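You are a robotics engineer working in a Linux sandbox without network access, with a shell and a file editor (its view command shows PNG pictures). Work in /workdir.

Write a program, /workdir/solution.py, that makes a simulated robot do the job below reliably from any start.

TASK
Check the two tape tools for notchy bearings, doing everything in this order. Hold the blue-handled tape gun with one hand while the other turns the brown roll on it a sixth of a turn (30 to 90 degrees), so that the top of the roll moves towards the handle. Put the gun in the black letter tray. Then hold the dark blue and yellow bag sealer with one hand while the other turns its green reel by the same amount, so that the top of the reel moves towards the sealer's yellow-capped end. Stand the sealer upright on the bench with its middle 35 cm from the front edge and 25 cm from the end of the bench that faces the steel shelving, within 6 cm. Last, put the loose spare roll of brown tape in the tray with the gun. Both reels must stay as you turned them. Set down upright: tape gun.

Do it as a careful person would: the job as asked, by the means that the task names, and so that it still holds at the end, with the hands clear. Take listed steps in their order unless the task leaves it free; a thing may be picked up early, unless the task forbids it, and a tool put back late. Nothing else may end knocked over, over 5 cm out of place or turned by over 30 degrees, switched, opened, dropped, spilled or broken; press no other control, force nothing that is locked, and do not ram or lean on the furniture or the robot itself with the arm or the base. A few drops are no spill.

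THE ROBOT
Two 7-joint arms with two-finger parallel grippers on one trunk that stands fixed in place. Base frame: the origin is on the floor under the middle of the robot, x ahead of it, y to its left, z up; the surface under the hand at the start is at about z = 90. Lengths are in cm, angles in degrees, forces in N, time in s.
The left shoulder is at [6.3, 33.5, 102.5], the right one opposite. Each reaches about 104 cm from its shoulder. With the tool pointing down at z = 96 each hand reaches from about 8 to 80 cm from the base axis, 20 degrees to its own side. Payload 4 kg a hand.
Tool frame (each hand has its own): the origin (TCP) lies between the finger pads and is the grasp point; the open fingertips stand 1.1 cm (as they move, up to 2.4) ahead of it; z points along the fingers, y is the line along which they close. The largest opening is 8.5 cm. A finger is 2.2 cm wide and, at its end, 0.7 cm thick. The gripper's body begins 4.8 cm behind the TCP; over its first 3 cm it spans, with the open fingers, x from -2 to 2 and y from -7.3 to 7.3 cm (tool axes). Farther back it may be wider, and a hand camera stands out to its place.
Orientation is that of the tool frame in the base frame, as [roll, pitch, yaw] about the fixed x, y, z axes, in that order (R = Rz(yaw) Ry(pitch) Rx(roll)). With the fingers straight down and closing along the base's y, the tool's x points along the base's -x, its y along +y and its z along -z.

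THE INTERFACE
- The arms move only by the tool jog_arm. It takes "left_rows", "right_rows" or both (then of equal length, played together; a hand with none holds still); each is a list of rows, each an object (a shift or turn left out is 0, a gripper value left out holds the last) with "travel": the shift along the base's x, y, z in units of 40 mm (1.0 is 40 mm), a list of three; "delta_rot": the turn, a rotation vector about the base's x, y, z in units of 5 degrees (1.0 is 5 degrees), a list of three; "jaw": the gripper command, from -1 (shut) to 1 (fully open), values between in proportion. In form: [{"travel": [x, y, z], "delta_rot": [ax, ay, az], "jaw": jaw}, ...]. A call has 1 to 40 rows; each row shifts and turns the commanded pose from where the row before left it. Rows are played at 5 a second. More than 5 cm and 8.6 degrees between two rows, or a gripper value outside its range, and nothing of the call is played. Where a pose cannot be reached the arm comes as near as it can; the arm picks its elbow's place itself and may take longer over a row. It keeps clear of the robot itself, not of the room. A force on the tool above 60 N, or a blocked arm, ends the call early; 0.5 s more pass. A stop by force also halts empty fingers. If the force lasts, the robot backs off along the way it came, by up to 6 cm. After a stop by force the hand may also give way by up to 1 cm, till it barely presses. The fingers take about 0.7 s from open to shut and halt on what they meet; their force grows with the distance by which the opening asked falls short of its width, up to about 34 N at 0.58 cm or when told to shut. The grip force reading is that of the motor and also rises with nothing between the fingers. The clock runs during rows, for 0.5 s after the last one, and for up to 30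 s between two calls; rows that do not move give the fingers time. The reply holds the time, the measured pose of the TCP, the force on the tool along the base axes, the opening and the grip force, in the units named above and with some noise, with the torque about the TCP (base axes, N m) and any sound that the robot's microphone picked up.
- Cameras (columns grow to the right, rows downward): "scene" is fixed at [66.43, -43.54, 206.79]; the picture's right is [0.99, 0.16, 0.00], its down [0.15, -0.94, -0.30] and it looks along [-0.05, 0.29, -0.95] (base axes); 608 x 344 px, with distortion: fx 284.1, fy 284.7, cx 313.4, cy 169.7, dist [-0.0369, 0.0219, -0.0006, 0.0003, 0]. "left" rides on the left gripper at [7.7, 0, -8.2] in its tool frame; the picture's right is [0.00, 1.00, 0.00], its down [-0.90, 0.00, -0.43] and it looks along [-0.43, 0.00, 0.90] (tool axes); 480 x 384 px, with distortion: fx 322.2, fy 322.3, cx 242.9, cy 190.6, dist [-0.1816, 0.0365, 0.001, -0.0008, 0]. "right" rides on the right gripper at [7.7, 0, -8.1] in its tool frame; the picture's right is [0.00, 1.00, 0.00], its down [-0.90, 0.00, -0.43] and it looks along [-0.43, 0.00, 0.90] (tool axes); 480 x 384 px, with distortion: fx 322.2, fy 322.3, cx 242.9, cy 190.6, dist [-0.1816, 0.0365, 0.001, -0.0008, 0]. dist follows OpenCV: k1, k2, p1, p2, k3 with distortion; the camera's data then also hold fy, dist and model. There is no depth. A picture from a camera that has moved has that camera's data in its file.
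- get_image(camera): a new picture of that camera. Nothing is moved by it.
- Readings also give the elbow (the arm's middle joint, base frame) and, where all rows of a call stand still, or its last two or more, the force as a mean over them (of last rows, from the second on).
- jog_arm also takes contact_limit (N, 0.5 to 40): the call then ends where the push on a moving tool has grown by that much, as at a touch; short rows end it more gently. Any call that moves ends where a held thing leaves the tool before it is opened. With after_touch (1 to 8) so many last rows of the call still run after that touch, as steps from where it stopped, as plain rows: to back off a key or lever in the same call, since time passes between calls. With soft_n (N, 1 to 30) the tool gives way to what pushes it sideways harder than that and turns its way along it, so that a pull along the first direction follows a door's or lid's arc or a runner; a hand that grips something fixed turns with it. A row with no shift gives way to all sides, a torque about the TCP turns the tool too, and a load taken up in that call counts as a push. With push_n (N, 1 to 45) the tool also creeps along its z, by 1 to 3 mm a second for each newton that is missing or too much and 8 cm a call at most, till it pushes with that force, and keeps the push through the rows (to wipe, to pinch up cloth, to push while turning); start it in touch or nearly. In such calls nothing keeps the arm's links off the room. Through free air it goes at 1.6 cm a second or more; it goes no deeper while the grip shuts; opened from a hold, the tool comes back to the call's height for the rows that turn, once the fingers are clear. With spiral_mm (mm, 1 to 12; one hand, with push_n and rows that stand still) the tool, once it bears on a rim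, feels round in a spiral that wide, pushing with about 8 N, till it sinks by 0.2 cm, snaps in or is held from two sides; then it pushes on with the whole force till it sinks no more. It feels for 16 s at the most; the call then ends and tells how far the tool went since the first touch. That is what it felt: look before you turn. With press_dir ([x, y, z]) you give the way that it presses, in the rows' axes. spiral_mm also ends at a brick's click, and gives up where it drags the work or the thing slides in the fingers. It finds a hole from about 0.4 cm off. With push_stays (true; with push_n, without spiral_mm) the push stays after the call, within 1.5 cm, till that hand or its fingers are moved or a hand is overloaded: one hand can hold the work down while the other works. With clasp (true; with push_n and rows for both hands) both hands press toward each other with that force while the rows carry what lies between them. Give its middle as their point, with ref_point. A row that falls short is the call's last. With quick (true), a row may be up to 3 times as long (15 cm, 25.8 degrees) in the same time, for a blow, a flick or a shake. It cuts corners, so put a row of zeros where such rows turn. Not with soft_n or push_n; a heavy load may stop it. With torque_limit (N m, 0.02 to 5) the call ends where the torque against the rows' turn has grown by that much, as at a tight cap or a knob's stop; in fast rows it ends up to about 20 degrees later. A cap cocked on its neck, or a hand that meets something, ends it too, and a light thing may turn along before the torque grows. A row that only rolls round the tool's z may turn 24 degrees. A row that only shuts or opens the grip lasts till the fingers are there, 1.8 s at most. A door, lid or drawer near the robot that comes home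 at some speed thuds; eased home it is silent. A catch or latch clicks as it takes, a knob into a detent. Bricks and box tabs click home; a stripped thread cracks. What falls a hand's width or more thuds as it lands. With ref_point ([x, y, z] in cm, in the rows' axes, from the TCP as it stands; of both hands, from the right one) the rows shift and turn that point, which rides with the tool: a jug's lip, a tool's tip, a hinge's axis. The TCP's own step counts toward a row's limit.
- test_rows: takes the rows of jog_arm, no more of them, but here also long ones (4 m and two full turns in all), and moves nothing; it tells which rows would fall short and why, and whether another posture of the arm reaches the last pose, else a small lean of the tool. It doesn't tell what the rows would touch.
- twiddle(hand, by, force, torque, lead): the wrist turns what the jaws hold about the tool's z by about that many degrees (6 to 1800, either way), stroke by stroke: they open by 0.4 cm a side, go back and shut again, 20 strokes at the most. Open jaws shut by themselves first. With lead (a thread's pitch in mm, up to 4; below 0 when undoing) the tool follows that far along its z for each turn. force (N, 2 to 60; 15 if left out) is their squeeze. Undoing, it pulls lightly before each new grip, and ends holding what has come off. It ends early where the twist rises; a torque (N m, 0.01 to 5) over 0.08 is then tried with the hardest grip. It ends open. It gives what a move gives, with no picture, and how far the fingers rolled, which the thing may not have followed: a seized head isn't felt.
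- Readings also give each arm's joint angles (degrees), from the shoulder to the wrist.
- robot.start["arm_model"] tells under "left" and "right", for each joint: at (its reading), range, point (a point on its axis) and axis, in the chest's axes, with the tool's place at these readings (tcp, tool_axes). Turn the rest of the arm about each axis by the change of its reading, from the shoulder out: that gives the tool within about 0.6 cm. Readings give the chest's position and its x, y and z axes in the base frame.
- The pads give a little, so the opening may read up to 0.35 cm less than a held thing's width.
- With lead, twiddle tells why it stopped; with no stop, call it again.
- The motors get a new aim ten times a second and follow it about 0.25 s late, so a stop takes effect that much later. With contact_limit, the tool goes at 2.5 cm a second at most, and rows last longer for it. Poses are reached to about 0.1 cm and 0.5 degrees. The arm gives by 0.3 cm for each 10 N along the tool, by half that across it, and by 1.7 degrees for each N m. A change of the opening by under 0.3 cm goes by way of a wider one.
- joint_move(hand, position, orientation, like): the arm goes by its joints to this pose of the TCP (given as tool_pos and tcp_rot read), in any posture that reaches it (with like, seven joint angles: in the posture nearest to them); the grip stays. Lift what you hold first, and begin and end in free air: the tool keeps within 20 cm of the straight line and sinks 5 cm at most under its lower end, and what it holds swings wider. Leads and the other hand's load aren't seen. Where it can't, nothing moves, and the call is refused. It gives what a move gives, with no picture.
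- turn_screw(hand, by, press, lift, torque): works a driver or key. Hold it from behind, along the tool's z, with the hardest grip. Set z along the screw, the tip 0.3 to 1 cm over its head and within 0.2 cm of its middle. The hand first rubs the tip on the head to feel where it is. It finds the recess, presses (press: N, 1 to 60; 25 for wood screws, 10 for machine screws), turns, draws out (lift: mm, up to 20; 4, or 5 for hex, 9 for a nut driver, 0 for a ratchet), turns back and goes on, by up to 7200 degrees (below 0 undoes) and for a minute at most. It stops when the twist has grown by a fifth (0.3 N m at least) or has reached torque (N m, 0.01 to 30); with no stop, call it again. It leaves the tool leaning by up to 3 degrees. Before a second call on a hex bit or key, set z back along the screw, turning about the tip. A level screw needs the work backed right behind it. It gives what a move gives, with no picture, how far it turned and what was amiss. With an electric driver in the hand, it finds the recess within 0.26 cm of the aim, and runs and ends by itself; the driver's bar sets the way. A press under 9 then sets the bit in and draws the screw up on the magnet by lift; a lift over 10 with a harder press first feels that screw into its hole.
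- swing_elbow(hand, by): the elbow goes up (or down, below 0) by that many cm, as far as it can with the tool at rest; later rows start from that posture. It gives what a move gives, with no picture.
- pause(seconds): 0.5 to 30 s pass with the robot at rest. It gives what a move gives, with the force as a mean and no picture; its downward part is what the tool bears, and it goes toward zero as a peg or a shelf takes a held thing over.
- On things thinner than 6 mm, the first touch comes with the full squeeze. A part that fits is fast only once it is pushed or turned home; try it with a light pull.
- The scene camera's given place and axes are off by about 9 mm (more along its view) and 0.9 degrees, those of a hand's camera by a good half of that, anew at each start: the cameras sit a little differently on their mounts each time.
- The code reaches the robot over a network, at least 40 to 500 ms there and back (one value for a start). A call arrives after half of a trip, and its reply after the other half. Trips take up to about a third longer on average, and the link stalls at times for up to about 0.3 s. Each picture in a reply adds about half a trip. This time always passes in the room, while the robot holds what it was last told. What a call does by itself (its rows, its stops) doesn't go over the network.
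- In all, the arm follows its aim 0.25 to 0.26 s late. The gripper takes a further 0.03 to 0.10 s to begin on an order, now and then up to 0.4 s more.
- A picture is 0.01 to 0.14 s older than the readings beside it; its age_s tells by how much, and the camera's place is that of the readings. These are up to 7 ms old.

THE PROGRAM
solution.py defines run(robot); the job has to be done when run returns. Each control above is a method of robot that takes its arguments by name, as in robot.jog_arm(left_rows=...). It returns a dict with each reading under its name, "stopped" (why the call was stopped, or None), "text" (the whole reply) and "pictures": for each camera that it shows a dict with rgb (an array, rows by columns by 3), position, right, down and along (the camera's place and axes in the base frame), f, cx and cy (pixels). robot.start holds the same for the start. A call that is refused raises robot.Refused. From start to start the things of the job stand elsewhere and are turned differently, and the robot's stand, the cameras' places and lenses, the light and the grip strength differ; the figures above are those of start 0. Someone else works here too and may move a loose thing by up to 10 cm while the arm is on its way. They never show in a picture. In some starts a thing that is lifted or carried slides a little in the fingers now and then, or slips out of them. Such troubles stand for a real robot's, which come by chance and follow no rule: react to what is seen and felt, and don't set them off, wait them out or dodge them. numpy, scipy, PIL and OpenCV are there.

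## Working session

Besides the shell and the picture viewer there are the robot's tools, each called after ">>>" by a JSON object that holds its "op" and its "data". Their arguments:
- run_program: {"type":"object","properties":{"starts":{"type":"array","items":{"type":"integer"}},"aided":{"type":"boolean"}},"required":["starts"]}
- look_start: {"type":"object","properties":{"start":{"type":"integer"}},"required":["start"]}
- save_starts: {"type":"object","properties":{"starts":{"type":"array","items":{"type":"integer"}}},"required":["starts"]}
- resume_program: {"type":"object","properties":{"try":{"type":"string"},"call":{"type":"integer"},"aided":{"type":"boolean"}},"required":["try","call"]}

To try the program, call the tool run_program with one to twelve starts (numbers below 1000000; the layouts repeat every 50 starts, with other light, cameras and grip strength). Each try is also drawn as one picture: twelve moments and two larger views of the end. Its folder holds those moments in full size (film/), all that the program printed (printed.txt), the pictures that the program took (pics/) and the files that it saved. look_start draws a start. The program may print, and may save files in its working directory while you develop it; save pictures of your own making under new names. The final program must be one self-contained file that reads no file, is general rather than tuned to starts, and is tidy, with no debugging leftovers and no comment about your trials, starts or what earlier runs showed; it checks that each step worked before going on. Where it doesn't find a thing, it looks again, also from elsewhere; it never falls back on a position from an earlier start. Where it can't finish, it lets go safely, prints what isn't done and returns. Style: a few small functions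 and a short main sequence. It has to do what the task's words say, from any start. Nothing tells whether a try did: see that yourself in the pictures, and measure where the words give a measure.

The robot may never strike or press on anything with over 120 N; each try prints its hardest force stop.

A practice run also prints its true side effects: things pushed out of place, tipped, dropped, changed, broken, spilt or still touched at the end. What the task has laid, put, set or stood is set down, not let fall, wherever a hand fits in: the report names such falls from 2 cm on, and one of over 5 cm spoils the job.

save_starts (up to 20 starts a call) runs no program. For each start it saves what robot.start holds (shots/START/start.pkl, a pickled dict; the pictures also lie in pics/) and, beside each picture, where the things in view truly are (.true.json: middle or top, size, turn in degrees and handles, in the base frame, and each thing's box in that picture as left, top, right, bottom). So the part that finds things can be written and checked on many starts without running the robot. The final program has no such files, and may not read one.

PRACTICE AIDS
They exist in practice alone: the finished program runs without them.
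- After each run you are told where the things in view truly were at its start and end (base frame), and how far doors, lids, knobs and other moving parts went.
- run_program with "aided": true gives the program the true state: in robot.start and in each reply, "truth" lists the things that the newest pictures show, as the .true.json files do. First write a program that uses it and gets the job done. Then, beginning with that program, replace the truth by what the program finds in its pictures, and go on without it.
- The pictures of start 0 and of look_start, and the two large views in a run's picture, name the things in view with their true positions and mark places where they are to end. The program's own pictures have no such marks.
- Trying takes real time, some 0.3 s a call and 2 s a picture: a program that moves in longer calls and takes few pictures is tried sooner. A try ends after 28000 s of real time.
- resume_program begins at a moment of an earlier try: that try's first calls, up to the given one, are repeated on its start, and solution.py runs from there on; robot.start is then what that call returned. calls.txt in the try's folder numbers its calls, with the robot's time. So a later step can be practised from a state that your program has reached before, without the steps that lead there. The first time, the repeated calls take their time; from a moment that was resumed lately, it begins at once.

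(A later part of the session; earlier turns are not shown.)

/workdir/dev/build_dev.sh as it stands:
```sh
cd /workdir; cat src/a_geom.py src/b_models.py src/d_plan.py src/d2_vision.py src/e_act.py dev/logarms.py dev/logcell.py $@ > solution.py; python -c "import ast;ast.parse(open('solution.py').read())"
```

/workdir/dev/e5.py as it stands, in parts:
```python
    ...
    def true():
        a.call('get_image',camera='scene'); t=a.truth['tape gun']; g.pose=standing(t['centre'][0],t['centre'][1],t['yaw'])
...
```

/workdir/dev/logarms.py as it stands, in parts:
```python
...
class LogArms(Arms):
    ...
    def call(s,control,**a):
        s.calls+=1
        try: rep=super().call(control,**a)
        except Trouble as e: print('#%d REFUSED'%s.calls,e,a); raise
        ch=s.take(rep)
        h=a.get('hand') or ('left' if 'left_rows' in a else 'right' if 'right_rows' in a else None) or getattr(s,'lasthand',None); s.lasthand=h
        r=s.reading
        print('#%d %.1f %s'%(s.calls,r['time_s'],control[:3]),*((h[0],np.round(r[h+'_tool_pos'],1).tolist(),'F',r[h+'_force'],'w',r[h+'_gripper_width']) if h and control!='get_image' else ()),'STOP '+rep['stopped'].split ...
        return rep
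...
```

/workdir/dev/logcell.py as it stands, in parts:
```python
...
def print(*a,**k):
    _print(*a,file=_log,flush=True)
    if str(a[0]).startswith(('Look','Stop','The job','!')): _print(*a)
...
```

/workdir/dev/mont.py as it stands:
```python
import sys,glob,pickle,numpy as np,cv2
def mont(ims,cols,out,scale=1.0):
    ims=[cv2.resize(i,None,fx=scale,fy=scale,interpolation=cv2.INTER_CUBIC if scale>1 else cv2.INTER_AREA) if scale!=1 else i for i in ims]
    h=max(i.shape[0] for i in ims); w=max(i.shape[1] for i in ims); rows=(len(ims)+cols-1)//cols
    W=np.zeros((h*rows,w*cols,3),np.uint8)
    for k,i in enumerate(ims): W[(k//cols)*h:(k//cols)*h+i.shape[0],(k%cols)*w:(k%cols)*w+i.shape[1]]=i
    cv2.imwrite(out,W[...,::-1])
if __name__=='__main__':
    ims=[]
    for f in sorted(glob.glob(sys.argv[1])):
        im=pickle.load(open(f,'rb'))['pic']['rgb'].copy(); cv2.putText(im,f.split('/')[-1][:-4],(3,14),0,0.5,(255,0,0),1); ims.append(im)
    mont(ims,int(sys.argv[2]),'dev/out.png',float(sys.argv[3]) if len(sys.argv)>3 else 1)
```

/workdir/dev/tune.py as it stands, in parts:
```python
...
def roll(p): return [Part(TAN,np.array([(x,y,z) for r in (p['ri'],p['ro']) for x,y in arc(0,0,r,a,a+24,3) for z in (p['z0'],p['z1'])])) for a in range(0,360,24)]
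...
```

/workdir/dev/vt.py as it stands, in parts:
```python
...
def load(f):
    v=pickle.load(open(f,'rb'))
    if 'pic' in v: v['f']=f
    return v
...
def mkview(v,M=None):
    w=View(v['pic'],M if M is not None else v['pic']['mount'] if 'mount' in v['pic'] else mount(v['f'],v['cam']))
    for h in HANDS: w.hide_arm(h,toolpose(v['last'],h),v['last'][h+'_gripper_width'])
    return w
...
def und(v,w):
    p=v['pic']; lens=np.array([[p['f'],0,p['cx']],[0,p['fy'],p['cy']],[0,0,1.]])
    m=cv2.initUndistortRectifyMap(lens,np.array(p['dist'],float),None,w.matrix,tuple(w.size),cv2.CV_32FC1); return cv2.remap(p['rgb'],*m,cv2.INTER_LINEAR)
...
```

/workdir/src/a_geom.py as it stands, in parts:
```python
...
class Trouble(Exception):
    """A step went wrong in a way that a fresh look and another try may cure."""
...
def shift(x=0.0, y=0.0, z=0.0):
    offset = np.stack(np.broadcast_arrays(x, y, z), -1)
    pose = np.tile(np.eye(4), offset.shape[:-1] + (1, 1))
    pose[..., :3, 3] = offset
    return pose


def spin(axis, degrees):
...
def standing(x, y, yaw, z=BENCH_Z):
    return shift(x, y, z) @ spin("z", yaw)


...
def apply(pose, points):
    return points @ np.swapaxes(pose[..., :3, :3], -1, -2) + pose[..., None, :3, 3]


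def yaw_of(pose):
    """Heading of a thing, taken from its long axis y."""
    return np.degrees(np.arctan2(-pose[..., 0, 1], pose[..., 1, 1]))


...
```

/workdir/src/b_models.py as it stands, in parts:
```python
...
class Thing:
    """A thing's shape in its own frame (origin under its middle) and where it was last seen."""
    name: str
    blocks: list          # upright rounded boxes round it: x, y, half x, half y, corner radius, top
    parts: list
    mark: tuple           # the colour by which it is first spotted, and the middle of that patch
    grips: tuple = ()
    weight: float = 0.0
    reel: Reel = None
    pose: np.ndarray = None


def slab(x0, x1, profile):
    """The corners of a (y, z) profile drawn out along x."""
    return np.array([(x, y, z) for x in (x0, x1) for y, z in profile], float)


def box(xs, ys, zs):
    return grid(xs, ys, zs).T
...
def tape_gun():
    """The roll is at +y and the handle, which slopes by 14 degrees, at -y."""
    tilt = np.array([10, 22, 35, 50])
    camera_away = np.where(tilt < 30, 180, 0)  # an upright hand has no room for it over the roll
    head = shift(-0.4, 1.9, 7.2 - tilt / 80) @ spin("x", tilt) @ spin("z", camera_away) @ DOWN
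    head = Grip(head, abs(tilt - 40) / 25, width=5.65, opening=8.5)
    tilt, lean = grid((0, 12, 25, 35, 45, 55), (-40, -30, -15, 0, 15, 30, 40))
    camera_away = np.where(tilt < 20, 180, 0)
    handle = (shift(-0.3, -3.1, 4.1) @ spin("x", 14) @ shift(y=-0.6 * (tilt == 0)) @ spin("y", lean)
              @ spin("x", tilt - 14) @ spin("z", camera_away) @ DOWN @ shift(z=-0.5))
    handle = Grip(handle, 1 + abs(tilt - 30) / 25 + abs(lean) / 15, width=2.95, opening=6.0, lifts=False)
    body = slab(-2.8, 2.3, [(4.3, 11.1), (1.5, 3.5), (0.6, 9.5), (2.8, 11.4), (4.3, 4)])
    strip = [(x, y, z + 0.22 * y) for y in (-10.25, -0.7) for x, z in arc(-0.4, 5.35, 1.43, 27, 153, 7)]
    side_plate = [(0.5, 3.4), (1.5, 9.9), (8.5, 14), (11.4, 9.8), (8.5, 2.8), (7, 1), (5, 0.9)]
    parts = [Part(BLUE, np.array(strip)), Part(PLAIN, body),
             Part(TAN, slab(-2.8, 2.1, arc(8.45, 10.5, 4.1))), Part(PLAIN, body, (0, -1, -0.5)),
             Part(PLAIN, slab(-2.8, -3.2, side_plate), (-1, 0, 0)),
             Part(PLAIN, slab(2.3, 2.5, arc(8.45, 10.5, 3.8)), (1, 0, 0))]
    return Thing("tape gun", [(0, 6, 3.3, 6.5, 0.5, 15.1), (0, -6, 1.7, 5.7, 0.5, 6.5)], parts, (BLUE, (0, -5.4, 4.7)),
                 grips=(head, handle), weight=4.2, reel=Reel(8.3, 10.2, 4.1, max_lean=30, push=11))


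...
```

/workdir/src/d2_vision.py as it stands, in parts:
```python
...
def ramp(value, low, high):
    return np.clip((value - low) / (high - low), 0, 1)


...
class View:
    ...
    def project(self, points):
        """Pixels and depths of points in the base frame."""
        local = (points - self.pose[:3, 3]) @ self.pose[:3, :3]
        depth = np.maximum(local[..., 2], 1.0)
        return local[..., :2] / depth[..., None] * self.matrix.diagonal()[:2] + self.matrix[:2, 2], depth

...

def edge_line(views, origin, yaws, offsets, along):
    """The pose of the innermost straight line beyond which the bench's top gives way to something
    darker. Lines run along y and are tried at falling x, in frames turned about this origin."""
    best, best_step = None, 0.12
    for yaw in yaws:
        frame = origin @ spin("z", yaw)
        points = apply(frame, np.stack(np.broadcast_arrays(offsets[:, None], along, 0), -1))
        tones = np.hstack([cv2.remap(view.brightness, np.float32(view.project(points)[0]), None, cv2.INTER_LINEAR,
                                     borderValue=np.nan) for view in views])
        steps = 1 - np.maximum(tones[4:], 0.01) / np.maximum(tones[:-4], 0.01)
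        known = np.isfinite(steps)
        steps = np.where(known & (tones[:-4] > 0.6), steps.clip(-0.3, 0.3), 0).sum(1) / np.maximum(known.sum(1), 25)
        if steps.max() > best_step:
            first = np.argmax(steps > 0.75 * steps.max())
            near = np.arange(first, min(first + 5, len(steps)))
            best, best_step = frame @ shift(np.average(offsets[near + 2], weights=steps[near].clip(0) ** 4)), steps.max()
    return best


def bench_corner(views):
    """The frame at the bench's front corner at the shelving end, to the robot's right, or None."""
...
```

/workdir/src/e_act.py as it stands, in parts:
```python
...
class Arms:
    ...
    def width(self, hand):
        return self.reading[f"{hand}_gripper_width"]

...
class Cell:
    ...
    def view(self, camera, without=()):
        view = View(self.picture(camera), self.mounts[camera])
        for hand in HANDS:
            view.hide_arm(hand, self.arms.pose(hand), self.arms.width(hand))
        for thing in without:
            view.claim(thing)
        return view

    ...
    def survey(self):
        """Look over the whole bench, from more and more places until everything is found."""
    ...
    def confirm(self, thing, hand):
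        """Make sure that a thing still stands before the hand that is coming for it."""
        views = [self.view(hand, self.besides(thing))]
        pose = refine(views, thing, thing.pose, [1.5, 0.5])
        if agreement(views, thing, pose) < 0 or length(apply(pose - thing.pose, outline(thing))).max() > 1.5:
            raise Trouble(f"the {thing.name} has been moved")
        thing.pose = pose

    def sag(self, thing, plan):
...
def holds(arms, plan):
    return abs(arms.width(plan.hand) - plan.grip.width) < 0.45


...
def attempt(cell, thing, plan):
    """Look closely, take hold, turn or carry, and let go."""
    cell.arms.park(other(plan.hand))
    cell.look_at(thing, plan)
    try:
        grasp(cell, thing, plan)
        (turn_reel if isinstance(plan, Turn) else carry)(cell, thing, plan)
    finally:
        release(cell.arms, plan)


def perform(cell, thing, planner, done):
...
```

View /workdir/dev/out.png

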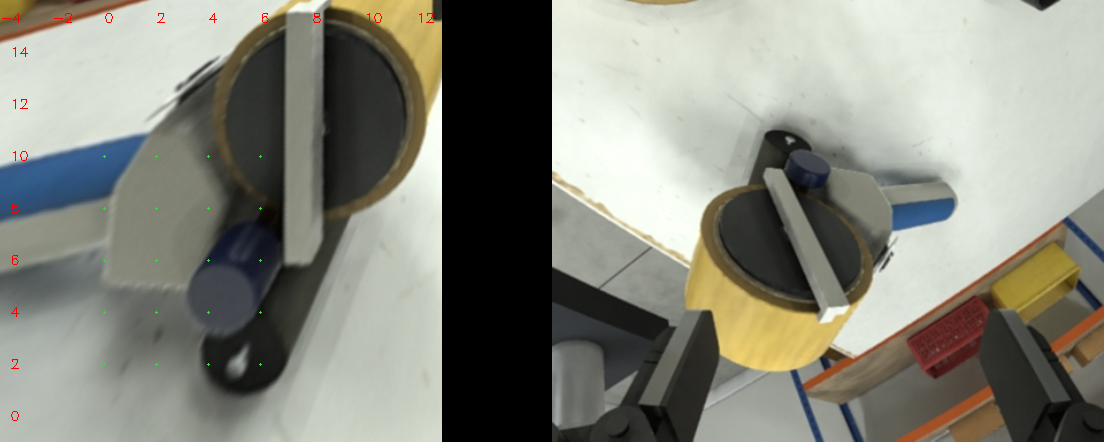

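```bash
cd /workdir && export OMP_NUM_THREADS=1; python - <<'E'
s=open('src/b_models.py').read()
s=s.replace('''    tilt = np.array([10, 22, 35, 50])
''','''    tilt, y, z = np.array([(12, 1.2, 7.4), (22, 1.5, 7.1), (35, 1.9, 6.75), (50, 1.9, 6.6)]).T
''').replace("shift(-0.4, 1.9, 7.2 - tilt / 80) @","shift(-0.4, y, z) @")
s=s.replace('''    pose: np.ndarray = None


def slab''','''    pose: np.ndarray = None

    def distrust(self, grip):
        """Make a grip that led to trouble less likely to be chosen again."""
        for grips in self.grips:
            grips.cost += 1.5 * (grips.pose == grip.pose).all((1, 2))


def slab''')
open('src/b_models.py','w').write(s)
s=open('src/e_act.py').read()
s=s.replace("return abs(arms.width(plan.hand) - plan.grip.width) < 0.45","return -0.45 < arms.width(plan.hand) - plan.grip.width < 0.65")
s=s.replace('''            raise Trouble(f"the {thing.name} has been moved")
        thing.pose = pose
''','''            raise Trouble(f"the {thing.name} has been moved")
''')
s=s.replace('''        (turn_reel if isinstance(plan, Turn) else carry)(cell, thing, plan)
    finally:''','''        (turn_reel if isinstance(plan, Turn) else carry)(cell, thing, plan)
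    except Trouble:
        thing.distrust(plan.grip)
        raise
    finally:''')
open('src/e_act.py','w').write(s)
s=open('dev/logarms.py').read()
s=s.replace("not k.startswith(('left','right','chest','stopped','taken'))","not k.startswith(('left','right','chest','stopped','taken'))")
open('dev/logarms.py','w').write(s)
E
grep -E "^(ERR (look|corner)|SAG|LOOK|Look)|STOP|REFUS" runs/012_start54/log.txt | cut -c1-150; sh dev/build_dev.sh
```

```text
ERR corner [-16.08596716   0.2458699 ]
LOOK tape gun Turn right 1.2 5.65 
ERR look-gun tape gun [0.0, -0.0, 0.0, -0.3]
#31 67.2 jog l [66.9, -2.7, 102.6] F [-0.5, -0.5, 0.4] w 0.01 STOP  the force on the tool changed by as much as was asked; the 
ERR corner [-16.08596716   0.2458699 ]
LOOK tape gun Carry right 10.8 5.65 [87.5 -1.3 90.4]
ERR look-gun tape gun [-0.0, 0.0, 0.0, -0.3]
SAG 0.1 true -0.0 tilt 0
SAG 0.1 true 0.0 tilt 0
SAG 0.1 true 0.0 tilt 1
SAG 0.1 true -0.0 tilt 0
SAG 0.3 true 0.1 tilt 0
#115 190.6 jog r [88.6, 0.1, 97.0] F [-0.1, -1.0, -0.8] w 5.67 STOP  the force on the tool changed by as much as was asked; the  >>tape gun [87.7, -1.
ERR corner [-16.08596716   0.2458699 ]
LOOK bag sealer Turn left 0.9 2.1 
ERR look-sealer bag sealer [0.1, -0.1, 0.0, -0.4]
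#141 240.5 jog r [47.4, 20.8, 101.9] F [-0.1, -0.7, 0.2] w 0.0 STOP  the force on the tool changed by as much as was asked; the  >>sealer tape reel no
ERR corner [-16.08596716   0.2458699 ]
LOOK bag sealer Carry right 3.2 2.1 [ 58.9 -29.8  90. ]
ERR look-sealer bag sealer [0.1, -0.1, 0.0, -0.6]
SAG 0.1 true -0.0 tilt 0
SAG -0.1 true -0.1 tilt 0
SAG -0.1 true 0.0 tilt 0
SAG -0.1 true 0.0 tilt 0
SAG -0.1 true -0.0 tilt 0
SAG -0.1 true -0.0 tilt 0
SAG -0.1 true 0.1 tilt 0
SAG -0.1 true -0.1 tilt 0
#218 346.7 jog r [59.5, -29.0, 102.4] F [-0.6, 1.4, -5.3] w 2.08 STOP  the force on the tool changed by as much as was asked; the  >>bag neck [58.8, -
ERR corner [-16.08596716   0.2458699 ]
LOOK spare roll Carry left 8.0 1.9 [58.2 -9.8 90. ]
ERR look-roll spare roll [0.1, -0.2, 0.0, 0.0]
SAG 0.1 true 0.0 tilt 1
SAG 0.1 true 0.0 tilt 1
SAG 1.9 true 1.7 tilt 7
#248 425.2 jog l [59.4, 6.2, 94.5] F [0.1, -0.7, 0.1] w 1.82 STOP  the force on the tool changed by as much as was asked; the  >>parcel t [60.6, 1.8, 
Looking again, since the spare roll has slid down in the fingers.
ERR corner [-16.08596716   0.2458699 ]
LOOK spare roll Carry right 7.5 1.9 [58.2 -9.8 90. ]
ERR look-roll spare roll [0.1, 0.0, 0.0, 0.0]
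SAG 0.1 true -0.0 tilt 0
SAG 0.1 true -0.0 tilt 0
SAG 0.1 true -0.0 tilt 0
#278 499.6 jog r [54.2, -7.7, 96.3] F [-0.1, -0.2, 0.2] w 1.71 STOP  the force on the tool changed by as much as was asked; the 
ERR corner [-16.08596716   0.2458699 ]
LOOK spare roll Carry left 6.9 1.9 [84.9 11.  90.4]
ERR look-roll spare roll [0.1, -0.1, 0.0, 0.0]
SAG 0.3 true 0.1 tilt 0
SAG 0.3 true 0.2 tilt 1
SAG 0.3 true 0.2 tilt 1
SAG 0.3 true 0.2 tilt 1
SAG -0.3 true 0.4 tilt 3
SAG -0.1 true 0.5 tilt 3
#317 561.4 jog l [84.2, 6.4, 94.7] F [0.9, -1.0, 0.3] w 2.09 STOP  the force on the tool changed by as much as was asked; the  >>parcel t [85.0, 10.7,
ERR corner [-16.08596716   0.2458699 ]
```

>>> {"op": "run_program", "data": {"starts": [52,55,56,57,58,59], "aided": true}}

```text
start 52: the program ran to its end; ended at 731 s after 407 calls; force stops 0; side effects: none; picture: runs/015_start52/film.png
truly, at the start (base frame, cm): tape gun middle [60.2, -18.4, 97.5], turned 38.0 degrees; tape gun reel middle [54.8, -12.1, 100.2], turned to 0.0 degrees (shut 0.0, open 360.0); card tray top [92.0, 2.0, 90.4], turned -90.0 degrees; bag neck sealer middle [76.3, 26.2, 97.7], turned -114.0 degrees; sealer tape reel middle [84.6, 22.5, 99.5], turned to -0.0 degrees (shut 0.0, open 360.0); packing bench end top [88.5, -33.5, 90.0], turned -90.0 degrees; parcel tape roll middle [61.7, 3.8, 92.4], turned 44.0 degrees; returns card tray middle [92.0, 2.0, 93.2], turned -90.0 degrees
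truly, at the end (base frame, cm): tape gun middle [90.2, -2.8, 97.9], turned -80.0 degrees; tape gun reel middle [98.3, -1.1, 100.6], turned to 64.0 degrees (shut 0.0, open 360.0); card tray top [92.0, 2.0, 90.4], turned -90.0 degrees; bag neck sealer middle [79.6, -29.7, 97.7], turned 120.0 degrees; sealer tape reel middle [71.8, -34.3, 99.5], turned to 59.5 degrees (shut 0.0, open 360.0); packing bench end top [88.5, -33.5, 90.0], turned -90.0 degrees; parcel tape roll middle [85.8, 6.9, 92.8], turned 81.0 degrees; returns card tray middle [92.0, 2.0, 93.2], turned -90.0 degrees
truly, parts that move: tape gun reel turns from 0 (shut) to 360 (open) degrees: 0 at the start, -0.2 to 64 on the way, 64 at the end; sealer tape reel turns from 0 (shut) to 360 (open) degrees: -0 at the start, -1.9 to 61 on the way, 59.5 at the end; sealer tape arm turns from 0 (shut) to 20 (open) degrees: -0 at the start, -0 to -0 on the way, -0 at the end; tape gun roller turns from 0 (shut) to 360 (open) degrees: -0 at the start, -1 to 38.1 on the way, 17.2 at the end
Looking again, since the right hand did not arrive: out of reach.
The job is done.

start 55: the program ran to its end; ended at 516 s after 312 calls; force stops 0; side effects: none; picture: runs/015_start55/film.png
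truly, at the start (base frame, cm): tape gun middle [58.7, -33.8, 97.5], turned -32.0 degrees; tape gun reel middle [62.8, -26.6, 100.2], turned to 0.0 degrees (shut 0.0, open 360.0); card tray top [86.8, 3.0, 90.4], turned 171.0 degrees; bag neck sealer middle [54.9, 18.5, 97.7], turned 100.0 degrees; sealer tape reel middle [45.9, 16.9, 99.5], turned to -0.0 degrees (shut 0.0, open 360.0); packing bench end top [83.5, -38.5, 90.0], turned -90.0 degrees; parcel tape roll middle [60.4, 3.6, 92.4], turned 180.0 degrees; returns card tray middle [86.8, 3.0, 93.2], turned 171.0 degrees
truly, at the end (base frame, cm): tape gun middle [86.8, -0.2, 97.9], turned -49.0 degrees; tape gun reel middle [92.9, 5.5, 100.6], turned to 63.5 degrees (shut 0.0, open 360.0); card tray top [86.8, 3.0, 90.4], turned 171.0 degrees; bag neck sealer middle [74.8, -34.2, 97.7], turned 105.0 degrees; sealer tape reel middle [66.0, -36.6, 99.5], turned to 59.9 degrees (shut 0.0, open 360.0); packing bench end top [83.5, -38.5, 90.0], turned -90.0 degrees; parcel tape roll middle [83.7, 13.9, 92.8], turned 173.0 degrees; returns card tray middle [86.8, 3.0, 93.2], turned 171.0 degrees
truly, parts that move: tape gun reel turns from 0 (shut) to 360 (open) degrees: 0 at the start, -1 to 63.5 on the way, 63.5 at the end; sealer tape reel turns from 0 (shut) to 360 (open) degrees: -0 at the start, -0.2 to 61.5 on the way, 59.9 at the end; sealer tape arm turns from 0 (shut) to 20 (open) degrees: -0 at the start, -0 to -0 on the way, -0 at the end; tape gun roller turns from 0 (shut) to 360 (open) degrees: 7.4 at the start, 7.4 to 7.4 on the way, 7.4 at the end
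Looking again, since the fingertip does not bear steadily on the reel.
The job is done.

start 56: the program ran to its end; ended at 564 s after 369 calls; force stops 0; side effects: none; picture: runs/015_start56/film.png
truly, at the start (base frame, cm): tape gun middle [62.9, -24.8, 97.5], turned 42.0 degrees; tape gun reel middle [57.1, -18.9, 100.2], turned to 0.0 degrees (shut 0.0, open 360.0); card tray top [92.0, -3.0, 90.4], turned -90.0 degrees; bag neck sealer middle [50.2, 22.0, 97.7], turned 172.0 degrees; sealer tape reel middle [48.8, 13.0, 99.5], turned to -0.0 degrees (shut 0.0, open 360.0); packing bench end top [88.5, -38.5, 90.0], turned -90.0 degrees; parcel tape roll middle [60.0, 2.4, 92.4], turned -98.0 degrees; returns card tray middle [92.0, -3.0, 93.2], turned -90.0 degrees
truly, at the end (base frame, cm): tape gun middle [92.6, -8.2, 97.9], turned -81.0 degrees; tape gun reel middle [100.7, -6.6, 100.6], turned to 67.4 degrees (shut 0.0, open 360.0); card tray top [92.0, -3.0, 90.4], turned -90.0 degrees; bag neck sealer middle [80.2, -35.5, 97.7], turned 120.0 degrees; sealer tape reel middle [72.3, -40.0, 99.5], turned to 57.5 degrees (shut 0.0, open 360.0); packing bench end top [88.5, -38.5, 90.0], turned -90.0 degrees; parcel tape roll middle [86.7, 0.7, 92.8], turned -102.0 degrees; returns card tray middle [92.0, -3.0, 93.2], turned -90.0 degrees
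truly, parts that move: tape gun reel turns from 0 (shut) to 360 (open) degrees: 0 at the start, -0.1 to 67.4 on the way, 67.4 at the end; sealer tape reel turns from 0 (shut) to 360 (open) degrees: -0 at the start, -1.2 to 58.3 on the way, 57.5 at the end; sealer tape arm turns from 0 (shut) to 20 (open) degrees: -0 at the start, -0 to -0 on the way, -0 at the end; tape gun roller turns from 0 (shut) to 360 (open) degrees: -0 at the start, -130.2 to 20.9 on the way, -130 at the end
Looking again, since the bag sealer is not where it was.
Looking again, since the bag sealer is not where it was.
Looking again, since the bag sealer has been moved.
Looking again, since the bag sealer is not where it was.
The job is done.

start 57: the program ran to its end; ended at 737 s after 443 calls; force stops 0; side effects: none; picture: runs/015_start57/film.png
truly, at the start (base frame, cm): tape gun middle [67.9, -31.8, 97.5], turned -44.0 degrees; tape gun reel middle [73.4, -25.6, 100.2], turned to 0.0 degrees (shut 0.0, open 360.0); card tray top [92.0, -3.0, 90.4], turned -90.0 degrees; bag neck sealer middle [64.4, 18.7, 97.7], turned 170.0 degrees; sealer tape reel middle [62.9, 9.7, 99.5], turned to -0.0 degrees (shut 0.0, open 360.0); packing bench end top [88.5, -38.5, 90.0], turned -90.0 degrees; parcel tape roll middle [62.6, -3.2, 92.4], turned 47.0 degrees; returns card tray middle [92.0, -3.0, 93.2], turned -90.0 degrees; sealer tape arm middle [65.3, 23.7, 97.2], turned to -0.0 degrees (shut 0.0, open 20.0)
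truly, at the end (base frame, cm): tape gun middle [92.9, -7.9, 97.9], turned -80.0 degrees; tape gun reel middle [101.1, -6.2, 100.6], turned to 55.2 degrees (shut 0.0, open 360.0); card tray top [92.0, -3.0, 90.4], turned -90.0 degrees; bag neck sealer middle [79.9, -35.4, 97.7], turned 120.0 degrees; sealer tape reel middle [72.0, -39.9, 99.5], turned to 60.7 degrees (shut 0.0, open 360.0); packing bench end top [88.5, -38.5, 90.0], turned -90.0 degrees; parcel tape roll middle [87.2, 0.5, 92.8], turned 92.0 degrees; returns card tray middle [92.0, -3.0, 93.2], turned -90.0 degrees
truly, parts that move: tape gun reel turns from 0 (shut) to 360 (open) degrees: 0 at the start, -0.2 to 55.2 on the way, 55.2 at the end; sealer tape reel turns from 0 (shut) to 360 (open) degrees: -0 at the start, -0 to 63.6 on the way, 60.7 at the end; sealer tape arm turns from 0 (shut) to 20 (open) degrees: -0 at the start, -0 to -0 on the way, -0 at the end; tape gun roller turns from 0 (shut) to 360 (open) degrees: -4.6 at the start, -8.2 to 13.4 on the way, -8.2 at the end
Looking again, since the spare roll has been moved.
The job is done.

start 58: the program ran to its end; ended at 657 s after 355 calls; force stops 0; side effects: none; picture: runs/015_start58/film.png
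truly, at the start (base frame, cm): tape gun middle [64.4, -30.1, 97.5], turned -5.0 degrees; tape gun reel middle [64.8, -21.8, 100.2], turned to 0.0 degrees (shut 0.0, open 360.0); card tray top [89.3, 19.0, 90.4], turned 5.0 degrees; bag neck sealer middle [53.5, 22.9, 97.7], turned 110.0 degrees; sealer tape reel middle [44.9, 19.8, 99.5], turned to -0.0 degrees (shut 0.0, open 360.0); packing bench end top [88.5, -33.5, 90.0], turned -90.0 degrees; parcel tape roll middle [59.5, -5.0, 92.4], turned -88.0 degrees; returns card tray middle [89.3, 19.0, 93.2], turned 5.0 degrees; sealer tape arm middle [58.2, 24.6, 97.2], turned to -0.0 degrees (shut 0.0, open 20.0)
truly, at the end (base frame, cm): tape gun middle [88.4, 16.9, 97.9], turned -136.0 degrees; tape gun reel middle [94.4, 11.1, 100.6], turned to 62.6 degrees (shut 0.0, open 360.0); card tray top [89.3, 19.0, 90.4], turned 4.0 degrees; bag neck sealer middle [79.2, -30.2, 97.7], turned 104.0 degrees; sealer tape reel middle [70.4, -32.5, 99.5], turned to 62.6 degrees (shut 0.0, open 360.0); packing bench end top [88.5, -33.5, 90.0], turned -90.0 degrees; parcel tape roll middle [90.8, 27.2, 92.8], turned -79.0 degrees; returns card tray middle [89.3, 19.0, 93.2], turned 4.0 degrees
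truly, parts that move: tape gun reel turns from 0 (shut) to 360 (open) degrees: 0 at the start, -0.4 to 62.6 on the way, 62.6 at the end; sealer tape reel turns from 0 (shut) to 360 (open) degrees: -0 at the start, -0.9 to 66.4 on the way, 62.6 at the end; sealer tape arm turns from 0 (shut) to 20 (open) degrees: -0 at the start, -0 to -0 on the way, -0 at the end; tape gun roller turns from 0 (shut) to 360 (open) degrees: -0 at the start, -4 to 52.6 on the way, 6.5 at the end
The job is done.

start 59: the program ran to its end; ended at 530 s after 353 calls; force stops 0; side effects: none; picture: runs/015_start59/film.png
truly, at the start (base frame, cm): tape gun middle [57.9, -20.6, 97.5], turned 30.0 degrees; tape gun reel middle [53.4, -13.6, 100.2], turned to 0.0 degrees (shut 0.0, open 360.0); card tray top [87.0, 2.0, 90.4], turned -90.0 degrees; bag neck sealer middle [62.9, 20.4, 97.7], turned -180.0 degrees; sealer tape reel middle [62.9, 11.3, 99.5], turned to -0.0 degrees (shut 0.0, open 360.0); packing bench end top [83.5, -33.5, 90.0], turned -90.0 degrees; parcel tape roll middle [47.6, 0.3, 92.4], turned 111.0 degrees; returns card tray middle [87.0, 2.0, 93.2], turned -90.0 degrees; sealer tape arm middle [62.8, 25.5, 97.2], turned to -0.0 degrees (shut 0.0, open 20.0); tape gun roller middle [55.0, -15.5, 91.7], turned to -0.0 degrees (shut 0.0, open 360.0)
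truly, at the end (base frame, cm): tape gun middle [87.3, -1.3, 97.9], turned -70.0 degrees; tape gun reel middle [95.0, 1.8, 100.6], turned to 62.9 degrees (shut 0.0, open 360.0); card tray top [87.0, 2.0, 90.4], turned -90.0 degrees; bag neck sealer middle [74.2, -29.9, 97.7], turned 134.0 degrees; sealer tape reel middle [67.7, -36.2, 99.5], turned to 55.9 degrees (shut 0.0, open 360.0); packing bench end top [83.5, -33.5, 90.0], turned -90.0 degrees; parcel tape roll middle [79.0, 6.0, 92.8], turned 110.0 degrees; returns card tray middle [87.0, 2.0, 93.2], turned -90.0 degrees
truly, parts that move: tape gun reel turns from 0 (shut) to 360 (open) degrees: 0 at the start, -0.2 to 62.9 on the way, 62.9 at the end; sealer tape reel turns from 0 (shut) to 360 (open) degrees: -0 at the start, -2.5 to 57.3 on the way, 55.9 at the end; sealer tape arm turns from 0 (shut) to 20 (open) degrees: -0 at the start, -0 to -0 on the way, -0 at the end; tape gun roller turns from 0 (shut) to 360 (open) degrees: -0 at the start, -0.2 to 52.3 on the way, 3.8 at the end; spray bottle trigger turns from 0 (shut) to 20 (open) degrees: -0 at the start, -0 to -0 on the way, -0 at the end
Looking again, since the bag sealer has been moved.
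The job is done.
```

```bash
cd /workdir && export OMP_NUM_THREADS=1; grep -h -m1 "ERR corner" runs/015*/log.txt; cat > dev/vcorner.py <<'E'
exec(open('/workdir/dev/vt.py').read().split("if __name__")[0])
d=sys.argv[1]; fs=sorted(glob.glob(d+'/v*survey.pkl'))[:3]; vs=[load(f) for f in fs]; ws=[mkview(v) for v in vs]
X,Y=np.meshgrid(np.arange(110,10,-0.3),np.arange(70,-90,-0.3),indexing='ij'); ims=[]
c=bench_corner(ws); print(c[:2,3],yaw_of(c))
for v,w in zip(vs,ws):
    px=np.float32(w.project(np.stack([X,Y,0*X+90],-1))[0]); im=cv2.remap(und(v,w),px,None,cv2.INTER_LINEAR)
    b=cv2.remap(w.brightness,px,None,cv2.INTER_LINEAR,borderValue=np.nan); im[np.isnan(b)]=(im[np.isnan(b)]*[1,0.5,1]).astype(np.uint8)
    p=apply(c,np.array([(60,0,0),(0,0,0),(0,120,0.)])); cv2.polylines(im,[np.int32(np.c_[(70-p[:,1])/0.3,(110-p[:,0])/0.3])],False,(255,0,0),1); ims.append(im)
mont(ims,3,'/workdir/dev/out.png',0.85)
E
python dev/vcorner.py runs/012_start54
```

```text
ERR corner [-0.32383305  0.38408023]
ERR corner [-0.25151411  0.6025805 ]
ERR corner [ 0.64102672 -0.31280306]
ERR corner [ 0.04025509 -0.37984752]
ERR corner [-0.7702471 -0.3634574]
ERR corner [-0.69729708  0.1728389 ]
[ 24.80784132 -55.96038316] 2.0
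```

View /workdir/dev/out.png

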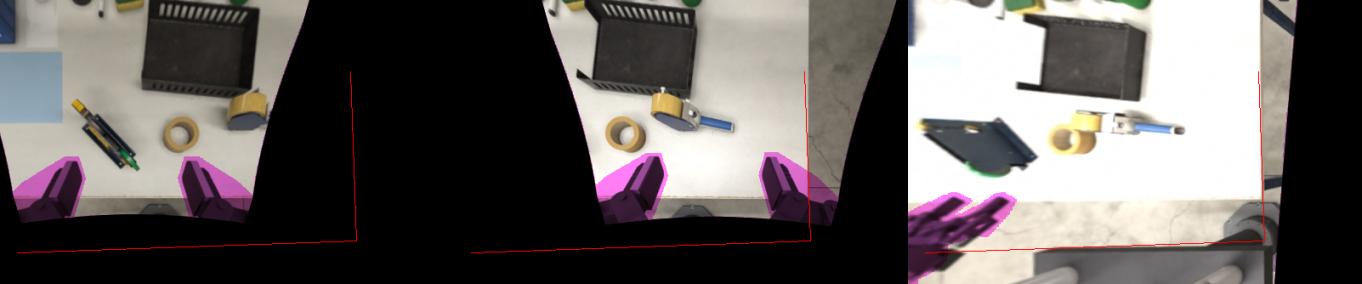

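```bash
cd /workdir && export OMP_NUM_THREADS=1; python - <<'E'
s=open('src/d2_vision.py').read()
a=s.index("def edge_line(")
s=s[:a]+'''def darkening(views, frame, offsets, along):
    """For lines along a frame's y, at these falling x: along what share of each the bench's top
    gives way to something darker."""
    points = apply(frame, np.stack(np.broadcast_arrays(offsets[:, None], along, 0), -1))
    tones = np.hstack([cv2.remap(view.brightness, np.float32(view.project(points)[0]), None, cv2.INTER_LINEAR,
                                 borderValue=np.nan) for view in views])
    inside, outside = np.roll(tones, 3, 0), np.roll(tones, -3, 0)
    known = np.isfinite(inside + outside)
    steps = np.where(known & (inside > 0.6), ramp(1 - outside / np.maximum(inside, 0.01), 0.03, 0.12), 0)
    return np.pad((steps.sum(1) / np.maximum(known.sum(1), 30))[3:-3], 3)


def edge_line(views, origin, yaws, offsets, along):
    """The frame on the innermost straight edge of the bench among these lines, or None."""
    shares = np.array([darkening(views, origin @ spin("z", yaw), offsets, along) for yaw in yaws])
    if shares.max() < 0.55:
        return None
    first = np.argmax(shares.max(0) > max(0.55, 0.7 * shares.max()))
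    near = np.s_[max(first - 2, 0):first + 14]
    weights = shares[:, near] ** 6
    best = weights.sum(1).argmax()
    return origin @ spin("z", yaws[best]) @ shift(np.average(offsets[near], weights=weights[best]))


def bench_corner(views):
    """The frame at the bench's front corner at the shelving end, to the robot's right, or None."""
    front = edge_line(views, standing(0, 0, 0), np.arange(-6, 6.1, 0.5), np.arange(60, 20, -0.5), np.arange(-45, 46.0))
    if front is None:
        return None
    end = edge_line(views, front, [90], np.arange(-25, -90, -0.5), np.arange(-58, -3.0))
    return None if end is None else end @ spin("z", -90)
'''
open('src/d2_vision.py','w').write(s)
E
cat > dev/vcorners.py <<'E'
exec(open('/workdir/dev/vt.py').read().split("if __name__")[0])
import json
def test(name,ws,truth,always):
    b=truth['packing bench end']['top']; fx,ey=b[0]-43.5,b[1]-21.5; c=bench_corner(ws)
    off=np.arange(60,20,-0.5); S=np.array([darkening(ws,standing(0,0,y),off,np.arange(-45,46.)) for y in np.arange(-6,6.1,1)]).max(0)
    o2=np.arange(-25,-90,-0.5); S2=darkening(ws,standing(fx,0,90),o2,np.arange(-58,-3.))
    m=np.round([S[abs(off-fx)<2.5].max(),S[off>fx+5].max(),S2[abs(o2-ey)<2.5].max(),S2[o2>ey+5].max()],2)
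    e=None if c is None else ((c@[35,25,0,1])[:2]-[fx+35,ey+25]).round(1)
    if always or e is None or abs(e).max()>2.5: print(name,e,m)
    return m
M=[]
for d in sum([sorted(glob.glob(a)) for a in sys.argv[1:] if a!='shots'],[]):
    vs=[load(f) for f in sorted(glob.glob(d+'/v*survey.pkl'))[:3]]
    if vs: M.append(test(d,[mkview(v) for v in vs],vs[-1]['truth'],True))
if 'shots' in sys.argv:
  M=[]
  for s in range(50):
    st=load(f'shots/{s}/start.pkl'); truth={t['name']:t for t in json.load(open(f'shots/{s}/pics/000_scene.true.json'))['things']}
    M.append(test(s,[mkview({'pic':st['pictures'][c],'last':st},np.eye(4)) for c in('left','right','scene')],truth,False))
print(np.percentile(M,[0,10,50,90,100],axis=0))
E
python dev/vcorners.py 'runs/01[125]*' shots
```

```text
runs/011_start0 [0.  0.3] [0.94 0.26 1.   0.  ]
runs/011_start1 [-0.1 -0.5] [1.   0.62 1.   0.03]
runs/011_start13 [ 0.4 -0.6] [1.   0.32 1.   0.06]
runs/012_start52 [-0.2  0.6] [1.   0.16 1.   0.01]
runs/012_start54 [-0.1  0.3] [0.95 0.14 1.   0.03]
runs/015_start52 [-0.2  0.6] [1.   0.15 1.   0.01]
runs/015_start55 [-0.5  0.7] [0.96 0.2  1.   0.15]
runs/015_start56 [ 0.9 -0.8] [0.93 0.42 1.   0.08]
runs/015_start57 [ 0.4 -0.3] [1.   0.16 1.   0.14]
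runs/015_start58 [-0.2 -0.3] [0.87 0.16 1.   0.06]
runs/015_start59 [-0.2 -0.9] [1.   0.22 0.95 0.06]
[[0.64  0.12  0.83  0.   ]
 [0.9   0.169 0.949 0.009]
 [0.99  0.27  1.    0.065]
 [1.    0.351 1.    0.18 ]
 [1.    0.54  1.    0.25 ]]
```

```bash
cd /workdir && export OMP_NUM_THREADS=1; python - <<'E'
s=open('src/d2_vision.py').read()
s=s.replace('''    points = apply(frame, np.stack(np.broadcast_arrays(offsets[:, None], along, 0), -1))
    tones = np.hstack([cv2.remap(view.brightness, np.float32(view.project(points)[0]), None, cv2.INTER_LINEAR,
                                 borderValue=np.nan) for view in views])
    inside, outside = np.roll(tones, 3, 0), np.roll(tones, -3, 0)
    known = np.isfinite(inside + outside)
    steps = np.where(known & (inside > 0.6), ramp(1 - outside / np.maximum(inside, 0.01), 0.03, 0.12), 0)
    return np.pad((steps.sum(1) / np.maximum(known.sum(1), 30))[3:-3], 3)
''','''    def tones(ahead):
        points = apply(frame, np.stack(np.broadcast_arrays(offsets[:, None] + ahead, along, 0), -1))
        return np.hstack([cv2.remap(view.brightness, np.float32(view.project(points)[0]), None, cv2.INTER_LINEAR,
                                    borderValue=np.nan) for view in views])

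    inside, outside = tones(1.5), tones(-1.5)
    known = np.isfinite(inside + outside)
    step = 1 - np.fmax.reduce([outside, tones(-5), tones(-9)]) / np.maximum(inside, 0.01)
    return np.where(known & (inside > 0.6), ramp(step, 0.02, 0.1), 0).sum(1) / np.maximum(known.sum(1), 30)
''').replace("gives way to something darker.\"\"\"","gives way for good to something darker.\"\"\"")
open('src/d2_vision.py','w').write(s)
E
time python dev/vcorners.py 'runs/01[125]*' shots
```

```text
runs/011_start0 [0.  0.4] [0.94 0.23 1.   0.01]
runs/011_start1 [-0.  -0.5] [1.   0.45 1.   0.02]
runs/011_start13 [ 0.4 -0.6] [1.   0.33 1.   0.07]
runs/012_start52 [-0.2  0.6] [1.   0.1  1.   0.05]
runs/012_start54 [-0.   0.3] [0.97 0.17 1.   0.03]
runs/015_start52 [-0.2  0.6] [1.   0.1  1.   0.04]
runs/015_start55 [-0.5  0.7] [0.97 0.21 1.   0.14]
runs/015_start56 [ 1.  -0.7] [0.91 0.39 1.   0.03]
runs/015_start57 [ 0.4 -0.3] [1.   0.17 1.   0.15]
runs/015_start58 [-0.1 -0.3] [0.87 0.14 1.   0.03]
runs/015_start59 [-0.2 -0.8] [1.   0.21 0.99 0.04]
[[0.65  0.11  0.85  0.01 ]
 [0.89  0.159 0.94  0.01 ]
 [0.975 0.22  1.    0.045]
 [1.    0.311 1.    0.131]
 [1.    0.37  1.    0.23 ]]
real	0m9.246s
user	0m9.366s
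sys	0m0.663s
```

```bash
cd /workdir && cat > dev/why.sh <<'E'
# context of each trouble in a run's log
for d in "$@"; do echo "== $d"; grep -B${N:-9} -E "^(Looking|Stopping)" $d/log.txt | grep -v -E "^#[0-9]+ [0-9.]+ get *$|^ERR (survey|corner)" | cut -c1-${W:-150}; done
E
N=12 sh dev/why.sh runs/015_start52; N=32 sh dev/why.sh runs/015_start55;  N=4 sh dev/why.sh runs/015_start56 runs/015_start57 runs/015_start59
```

```text
== runs/015_start52
SAG -0.1 true -0.0 tilt 0
#162 276.5 pau r [80.7, -9.8, 105.9] F [0.3, 0.1, -3.2] w 5.66 
#163 278.3 jog r [88.2, -5.3, 105.7] F [0.5, -0.2, -4.0] w 5.66  >>tape gun [86.5, -5.7, 106.7] y-91.0 t0
SAG -0.3 true 0.0 tilt 0
#165 280.3 pau r [88.2, -5.3, 105.8] F [0.4, 0.0, -3.8] w 5.66 
#166 282.5 jog r [93.8, -2.2, 98.1] F [1.0, -1.0, -3.6] w 5.66  >>tape gun [92.2, -2.9, 99.0] y-80.0 t1
#167 289.3 jog r [71.1, -15.1, 100.1] F [-0.9, 1.0, -3.1] w 5.66  >>tape gun [69.3, -14.6, 101.0] y-123.0 t1
#168 292.6 jog r [70.9, -15.4, 96.6] F [0.2, 0.0, -2.9] w 5.66 STOP  the force on the tool changed by as much as was asked; the  >>tape gun [69.3, -14
#169 294.1 jog r [70.9, -15.4, 96.6] F [-0.3, 0.4, 0.8] w 8.53 
#170 295.5 jog r [70.9, -15.4, 101.1] F [-0.1, -0.5, -0.3] w 8.53 
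#171 297.3 jog r [63.0, -10.3, 109.0] F [0.5, -0.5, -0.5] w 8.53 
Looking again, since the right hand did not arrive: out of reach.
== runs/015_start55
#27 56.8 joi l [63.0, -13.7, 118.0] F [0.1, -0.3, -0.1] w 8.51 
#28 58.1 jog l [66.1, -14.4, 109.0] F [0.2, 0.6, 0.5] w 8.51 
#29 59.7 jog l [66.1, -14.5, 108.9] F [0.2, 0.2, -0.5] w 0.0 
#30 63.4 jog l [65.8, -19.3, 103.5] F [-0.9, -0.5, -0.6] w 0.0 
#31 64.6 pau l [65.8, -19.2, 103.5] F [-0.3, 0.4, -0.4] w 0.0 
#32 67.8 jog l [64.9, -20.6, 102.9] F [0.3, -0.1, 0.3] w 0.0 STOP  the force on the tool changed by as much as was asked; the 
#33 69.0 pau l [65.0, -20.6, 102.8] F [-0.3, 0.6, -0.8] w 0.0 
#34 70.1 jog l [64.9, -20.7, 102.8] F [2.0, 2.3, 1.2] w 0.0 
#35 71.3 pau l [64.9, -20.7, 102.8] F [1.1, 2.2, 1.4] w 0.0 
#36 72.5 jog l [64.9, -20.7, 102.8] F [0.5, 5.3, 3.2] w 0.0 
#37 73.7 pau l [64.9, -20.7, 102.8] F [1.6, 3.9, 2.4] w 0.0  >>tape gun [58.6, -34.1, 97.5] y-32.0 t0
#38 74.8 jog l [64.8, -20.8, 102.8] F [1.0, 6.0, 3.9] w 0.0 
#39 76.1 pau l [64.8, -20.8, 102.8] F [2.5, 5.2, 4.5] w 0.0 
#40 77.2 jog l [64.8, -20.9, 102.8] F [1.0, 6.6, 4.0] w 0.0 
#41 78.4 pau l [64.8, -20.9, 102.8] F [1.9, 8.0, 5.2] w 0.0 
#42 79.3 jog l [64.9, -21.0, 102.8] F [1.6, 7.3, 5.3] w 0.0 
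#43 80.6 pau l [64.9, -21.0, 102.8] F [1.4, 8.5, 5.4] w 0.0 
#44 81.5 jog l [64.9, -21.0, 102.8] F [0.9, 6.7, 5.6] w 0.0  >>tape gun reel now -0.4
#45 82.7 pau l [64.9, -21.0, 102.8] F [2.5, 7.3, 6.1] w 0.0 
#46 83.7 jog l [64.8, -21.0, 102.7] F [2.0, 8.6, 4.6] w 0.0 
#47 84.9 pau l [64.8, -21.0, 102.7] F [1.4, 8.7, 5.3] w 0.0 
#48 85.8 jog l [64.8, -21.1, 102.7] F [2.3, 8.7, 6.0] w 0.0 
#49 87.0 pau l [64.8, -21.1, 102.7] F [3.0, 7.8, 4.4] w 0.0 
#50 88.0 jog l [64.8, -21.1, 102.7] F [2.9, 8.2, 4.4] w 0.0  >>tape gun [58.4, -34.4, 97.5] y-32.0 t0
#51 89.7 jog l [65.4, -19.9, 103.0] F [-0.5, -0.6, -0.7] w 0.0  >>tape gun [58.7, -33.9, 97.5] y-32.0 t0
#52 91.2 jog l [63.8, -17.8, 110.7] F [-0.1, -0.6, -0.2] w 0.0 
#53 92.9 jog l [63.8, -17.8, 110.8] F [-0.4, -0.3, 0.8] w 8.53 
#54 94.1 jog l [61.7, -17.2, 117.9] F [0.3, -1.0, -0.5] w 8.53 
#55 97.7 joi l [33.0, 47.0, 122.0] F [-0.2, -0.3, -0.3] w 8.53 
#56 99.0 jog r [59.2, -32.2, 96.8] F [0.0, -0.1, -0.2] w 8.49 
#57 100.4 jog r [59.1, -32.1, 101.4] F [-0.4, 0.5, -0.4] w 8.49 
#58 101.9 jog r [56.5, -37.0, 109.0] F [-0.2, 1.0, -0.1] w 8.49 
Looking again, since the fingertip does not bear steadily on the reel.
== runs/015_start56
LOOK bag sealer Turn left 0.0 2.1 
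#163 238.3 joi l [47.4, 21.7, 118.0] F [-0.3, 0.0, 0.6] w 8.51 
#164 239.2 jog l [48.3, 21.4, 117.7] F [0.8, -0.2, -0.9] w 8.51 
Looking again, since the bag sealer is not where it was.
--
LOOK bag sealer Turn left 0.0 2.1 
#172 257.9 joi l [47.3, 21.7, 118.0] F [0.6, 0.4, 0.4] w 8.51 
#173 258.7 jog l [48.4, 21.4, 117.6] F [-0.1, 1.2, -0.9] w 8.51 
Looking again, since the bag sealer is not where it was.
--
#187 281.8 jog l [50.3, 22.6, 109.3] F [0.5, -0.1, -0.8] w 7.53 
#188 283.0 jog l [50.3, 22.6, 113.9] F [0.0, 0.6, 0.4] w 7.53 
#189 283.7 jog l [50.2, 22.0, 116.8] F [0.3, 0.0, -0.1] w 7.53 
Looking again, since the bag sealer has been moved.
--
#197 299.4 joi r [33.0, -47.0, 122.0] F [-0.2, 0.5, 0.0] w 8.52 
LOOK bag sealer Turn left 0.5 2.1 
#198 305.9 joi l [49.8, 18.0, 118.0] F [0.0, -0.4, 0.7] w 8.53 
Looking again, since the bag sealer is not where it was.
== runs/015_start57
#290 478.6 jog l [62.8, -7.7, 98.2] F [-0.7, 0.4, 0.1] w 5.74 
#291 480.0 jog l [62.8, -7.8, 102.7] F [0.5, -0.7, -1.0] w 5.74 
#292 481.4 jog l [57.3, -8.0, 109.1] F [-0.1, -0.3, 0.2] w 5.74 
Looking again, since the spare roll has been moved.
== runs/015_start59
#179 263.5 jog l [62.7, 21.0, 109.3] F [-0.3, 1.2, 0.1] w 7.49 
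#180 264.7 jog l [62.8, 21.0, 113.8] F [1.0, -0.1, 0.0] w 7.49 
#181 265.7 jog l [58.0, 21.8, 116.6] F [0.6, -0.7, -1.1] w 7.49 
Looking again, since the bag sealer has been moved.
```

```bash
cd /workdir && export OMP_NUM_THREADS=1; for s in 56 57 59; do echo == $s; grep -E "get .*>>|^Look|^LOOK|^! " runs/015_start$s/log.txt | grep -v "reel now" | cut -c1-110 | grep -B2 -A1 "^Looking"; done; ls runs/015_start56 | grep -E "sealer" | head -9; sed -n '/^LOOK tape gun Carry/p' runs/015_start52/log.txt;  grep -E "^#16[0-6] " runs/015_start52/calls.txt | cut -c1-200; python dev/vt.py 4 0.62 $(ls runs/015_start56/*look-sealer* | head -4) $(ls runs/015_start56/*confirm-sealer* | head -2)
```

```text
== 56
LOOK tape gun Carry right 9.2 5.65 [92.7 -8.3 90.4]
LOOK bag sealer Turn left 0.0 2.1 
Looking again, since the bag sealer is not where it was.
LOOK bag sealer Turn left 0.0 2.1 
Looking again, since the bag sealer is not where it was.
LOOK bag sealer Turn left 0.0 2.1 
Looking again, since the bag sealer has been moved.
LOOK bag sealer Turn left 0.5 2.1 
Looking again, since the bag sealer is not where it was.
LOOK bag sealer Turn left 0.5 2.1 
== 57
LOOK bag sealer Carry right 6.1 2.1 [ 80.  -35.4  90. ]
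LOOK spare roll Carry left 6.6 1.9 [86.8  0.9 90.4]
Looking again, since the spare roll has been moved.
LOOK spare roll Carry right 7.0 1.9 [ 55.3 -10.2  90. ]
== 59
LOOK tape gun Carry right 6.5 5.65 [87.1 -1.4 90.4]
LOOK bag sealer Turn left 0.5 2.1 
Looking again, since the bag sealer has been moved.
LOOK bag sealer Turn left 1.7 2.1 
v034_left_look-sealer.pkl
v038_left_look-sealer.pkl
v042_left_look-sealer.pkl
v043_left_confirm-sealer.pkl
v047_left_look-sealer.pkl
v051_left_look-sealer.pkl
v052_left_confirm-sealer.pkl
v053_left_confirm-sealer.pkl
v057_right_look-sealer.pkl
LOOK tape gun Carry right 14.0 5.65 [ 59.7 -19.6  90. ]
LOOK tape gun Carry right 9.1 5.65 [92.1 -2.9 90.4]
LOOK tape gun Carry right 11.9 5.65 [90.  -2.9 90.4]
```

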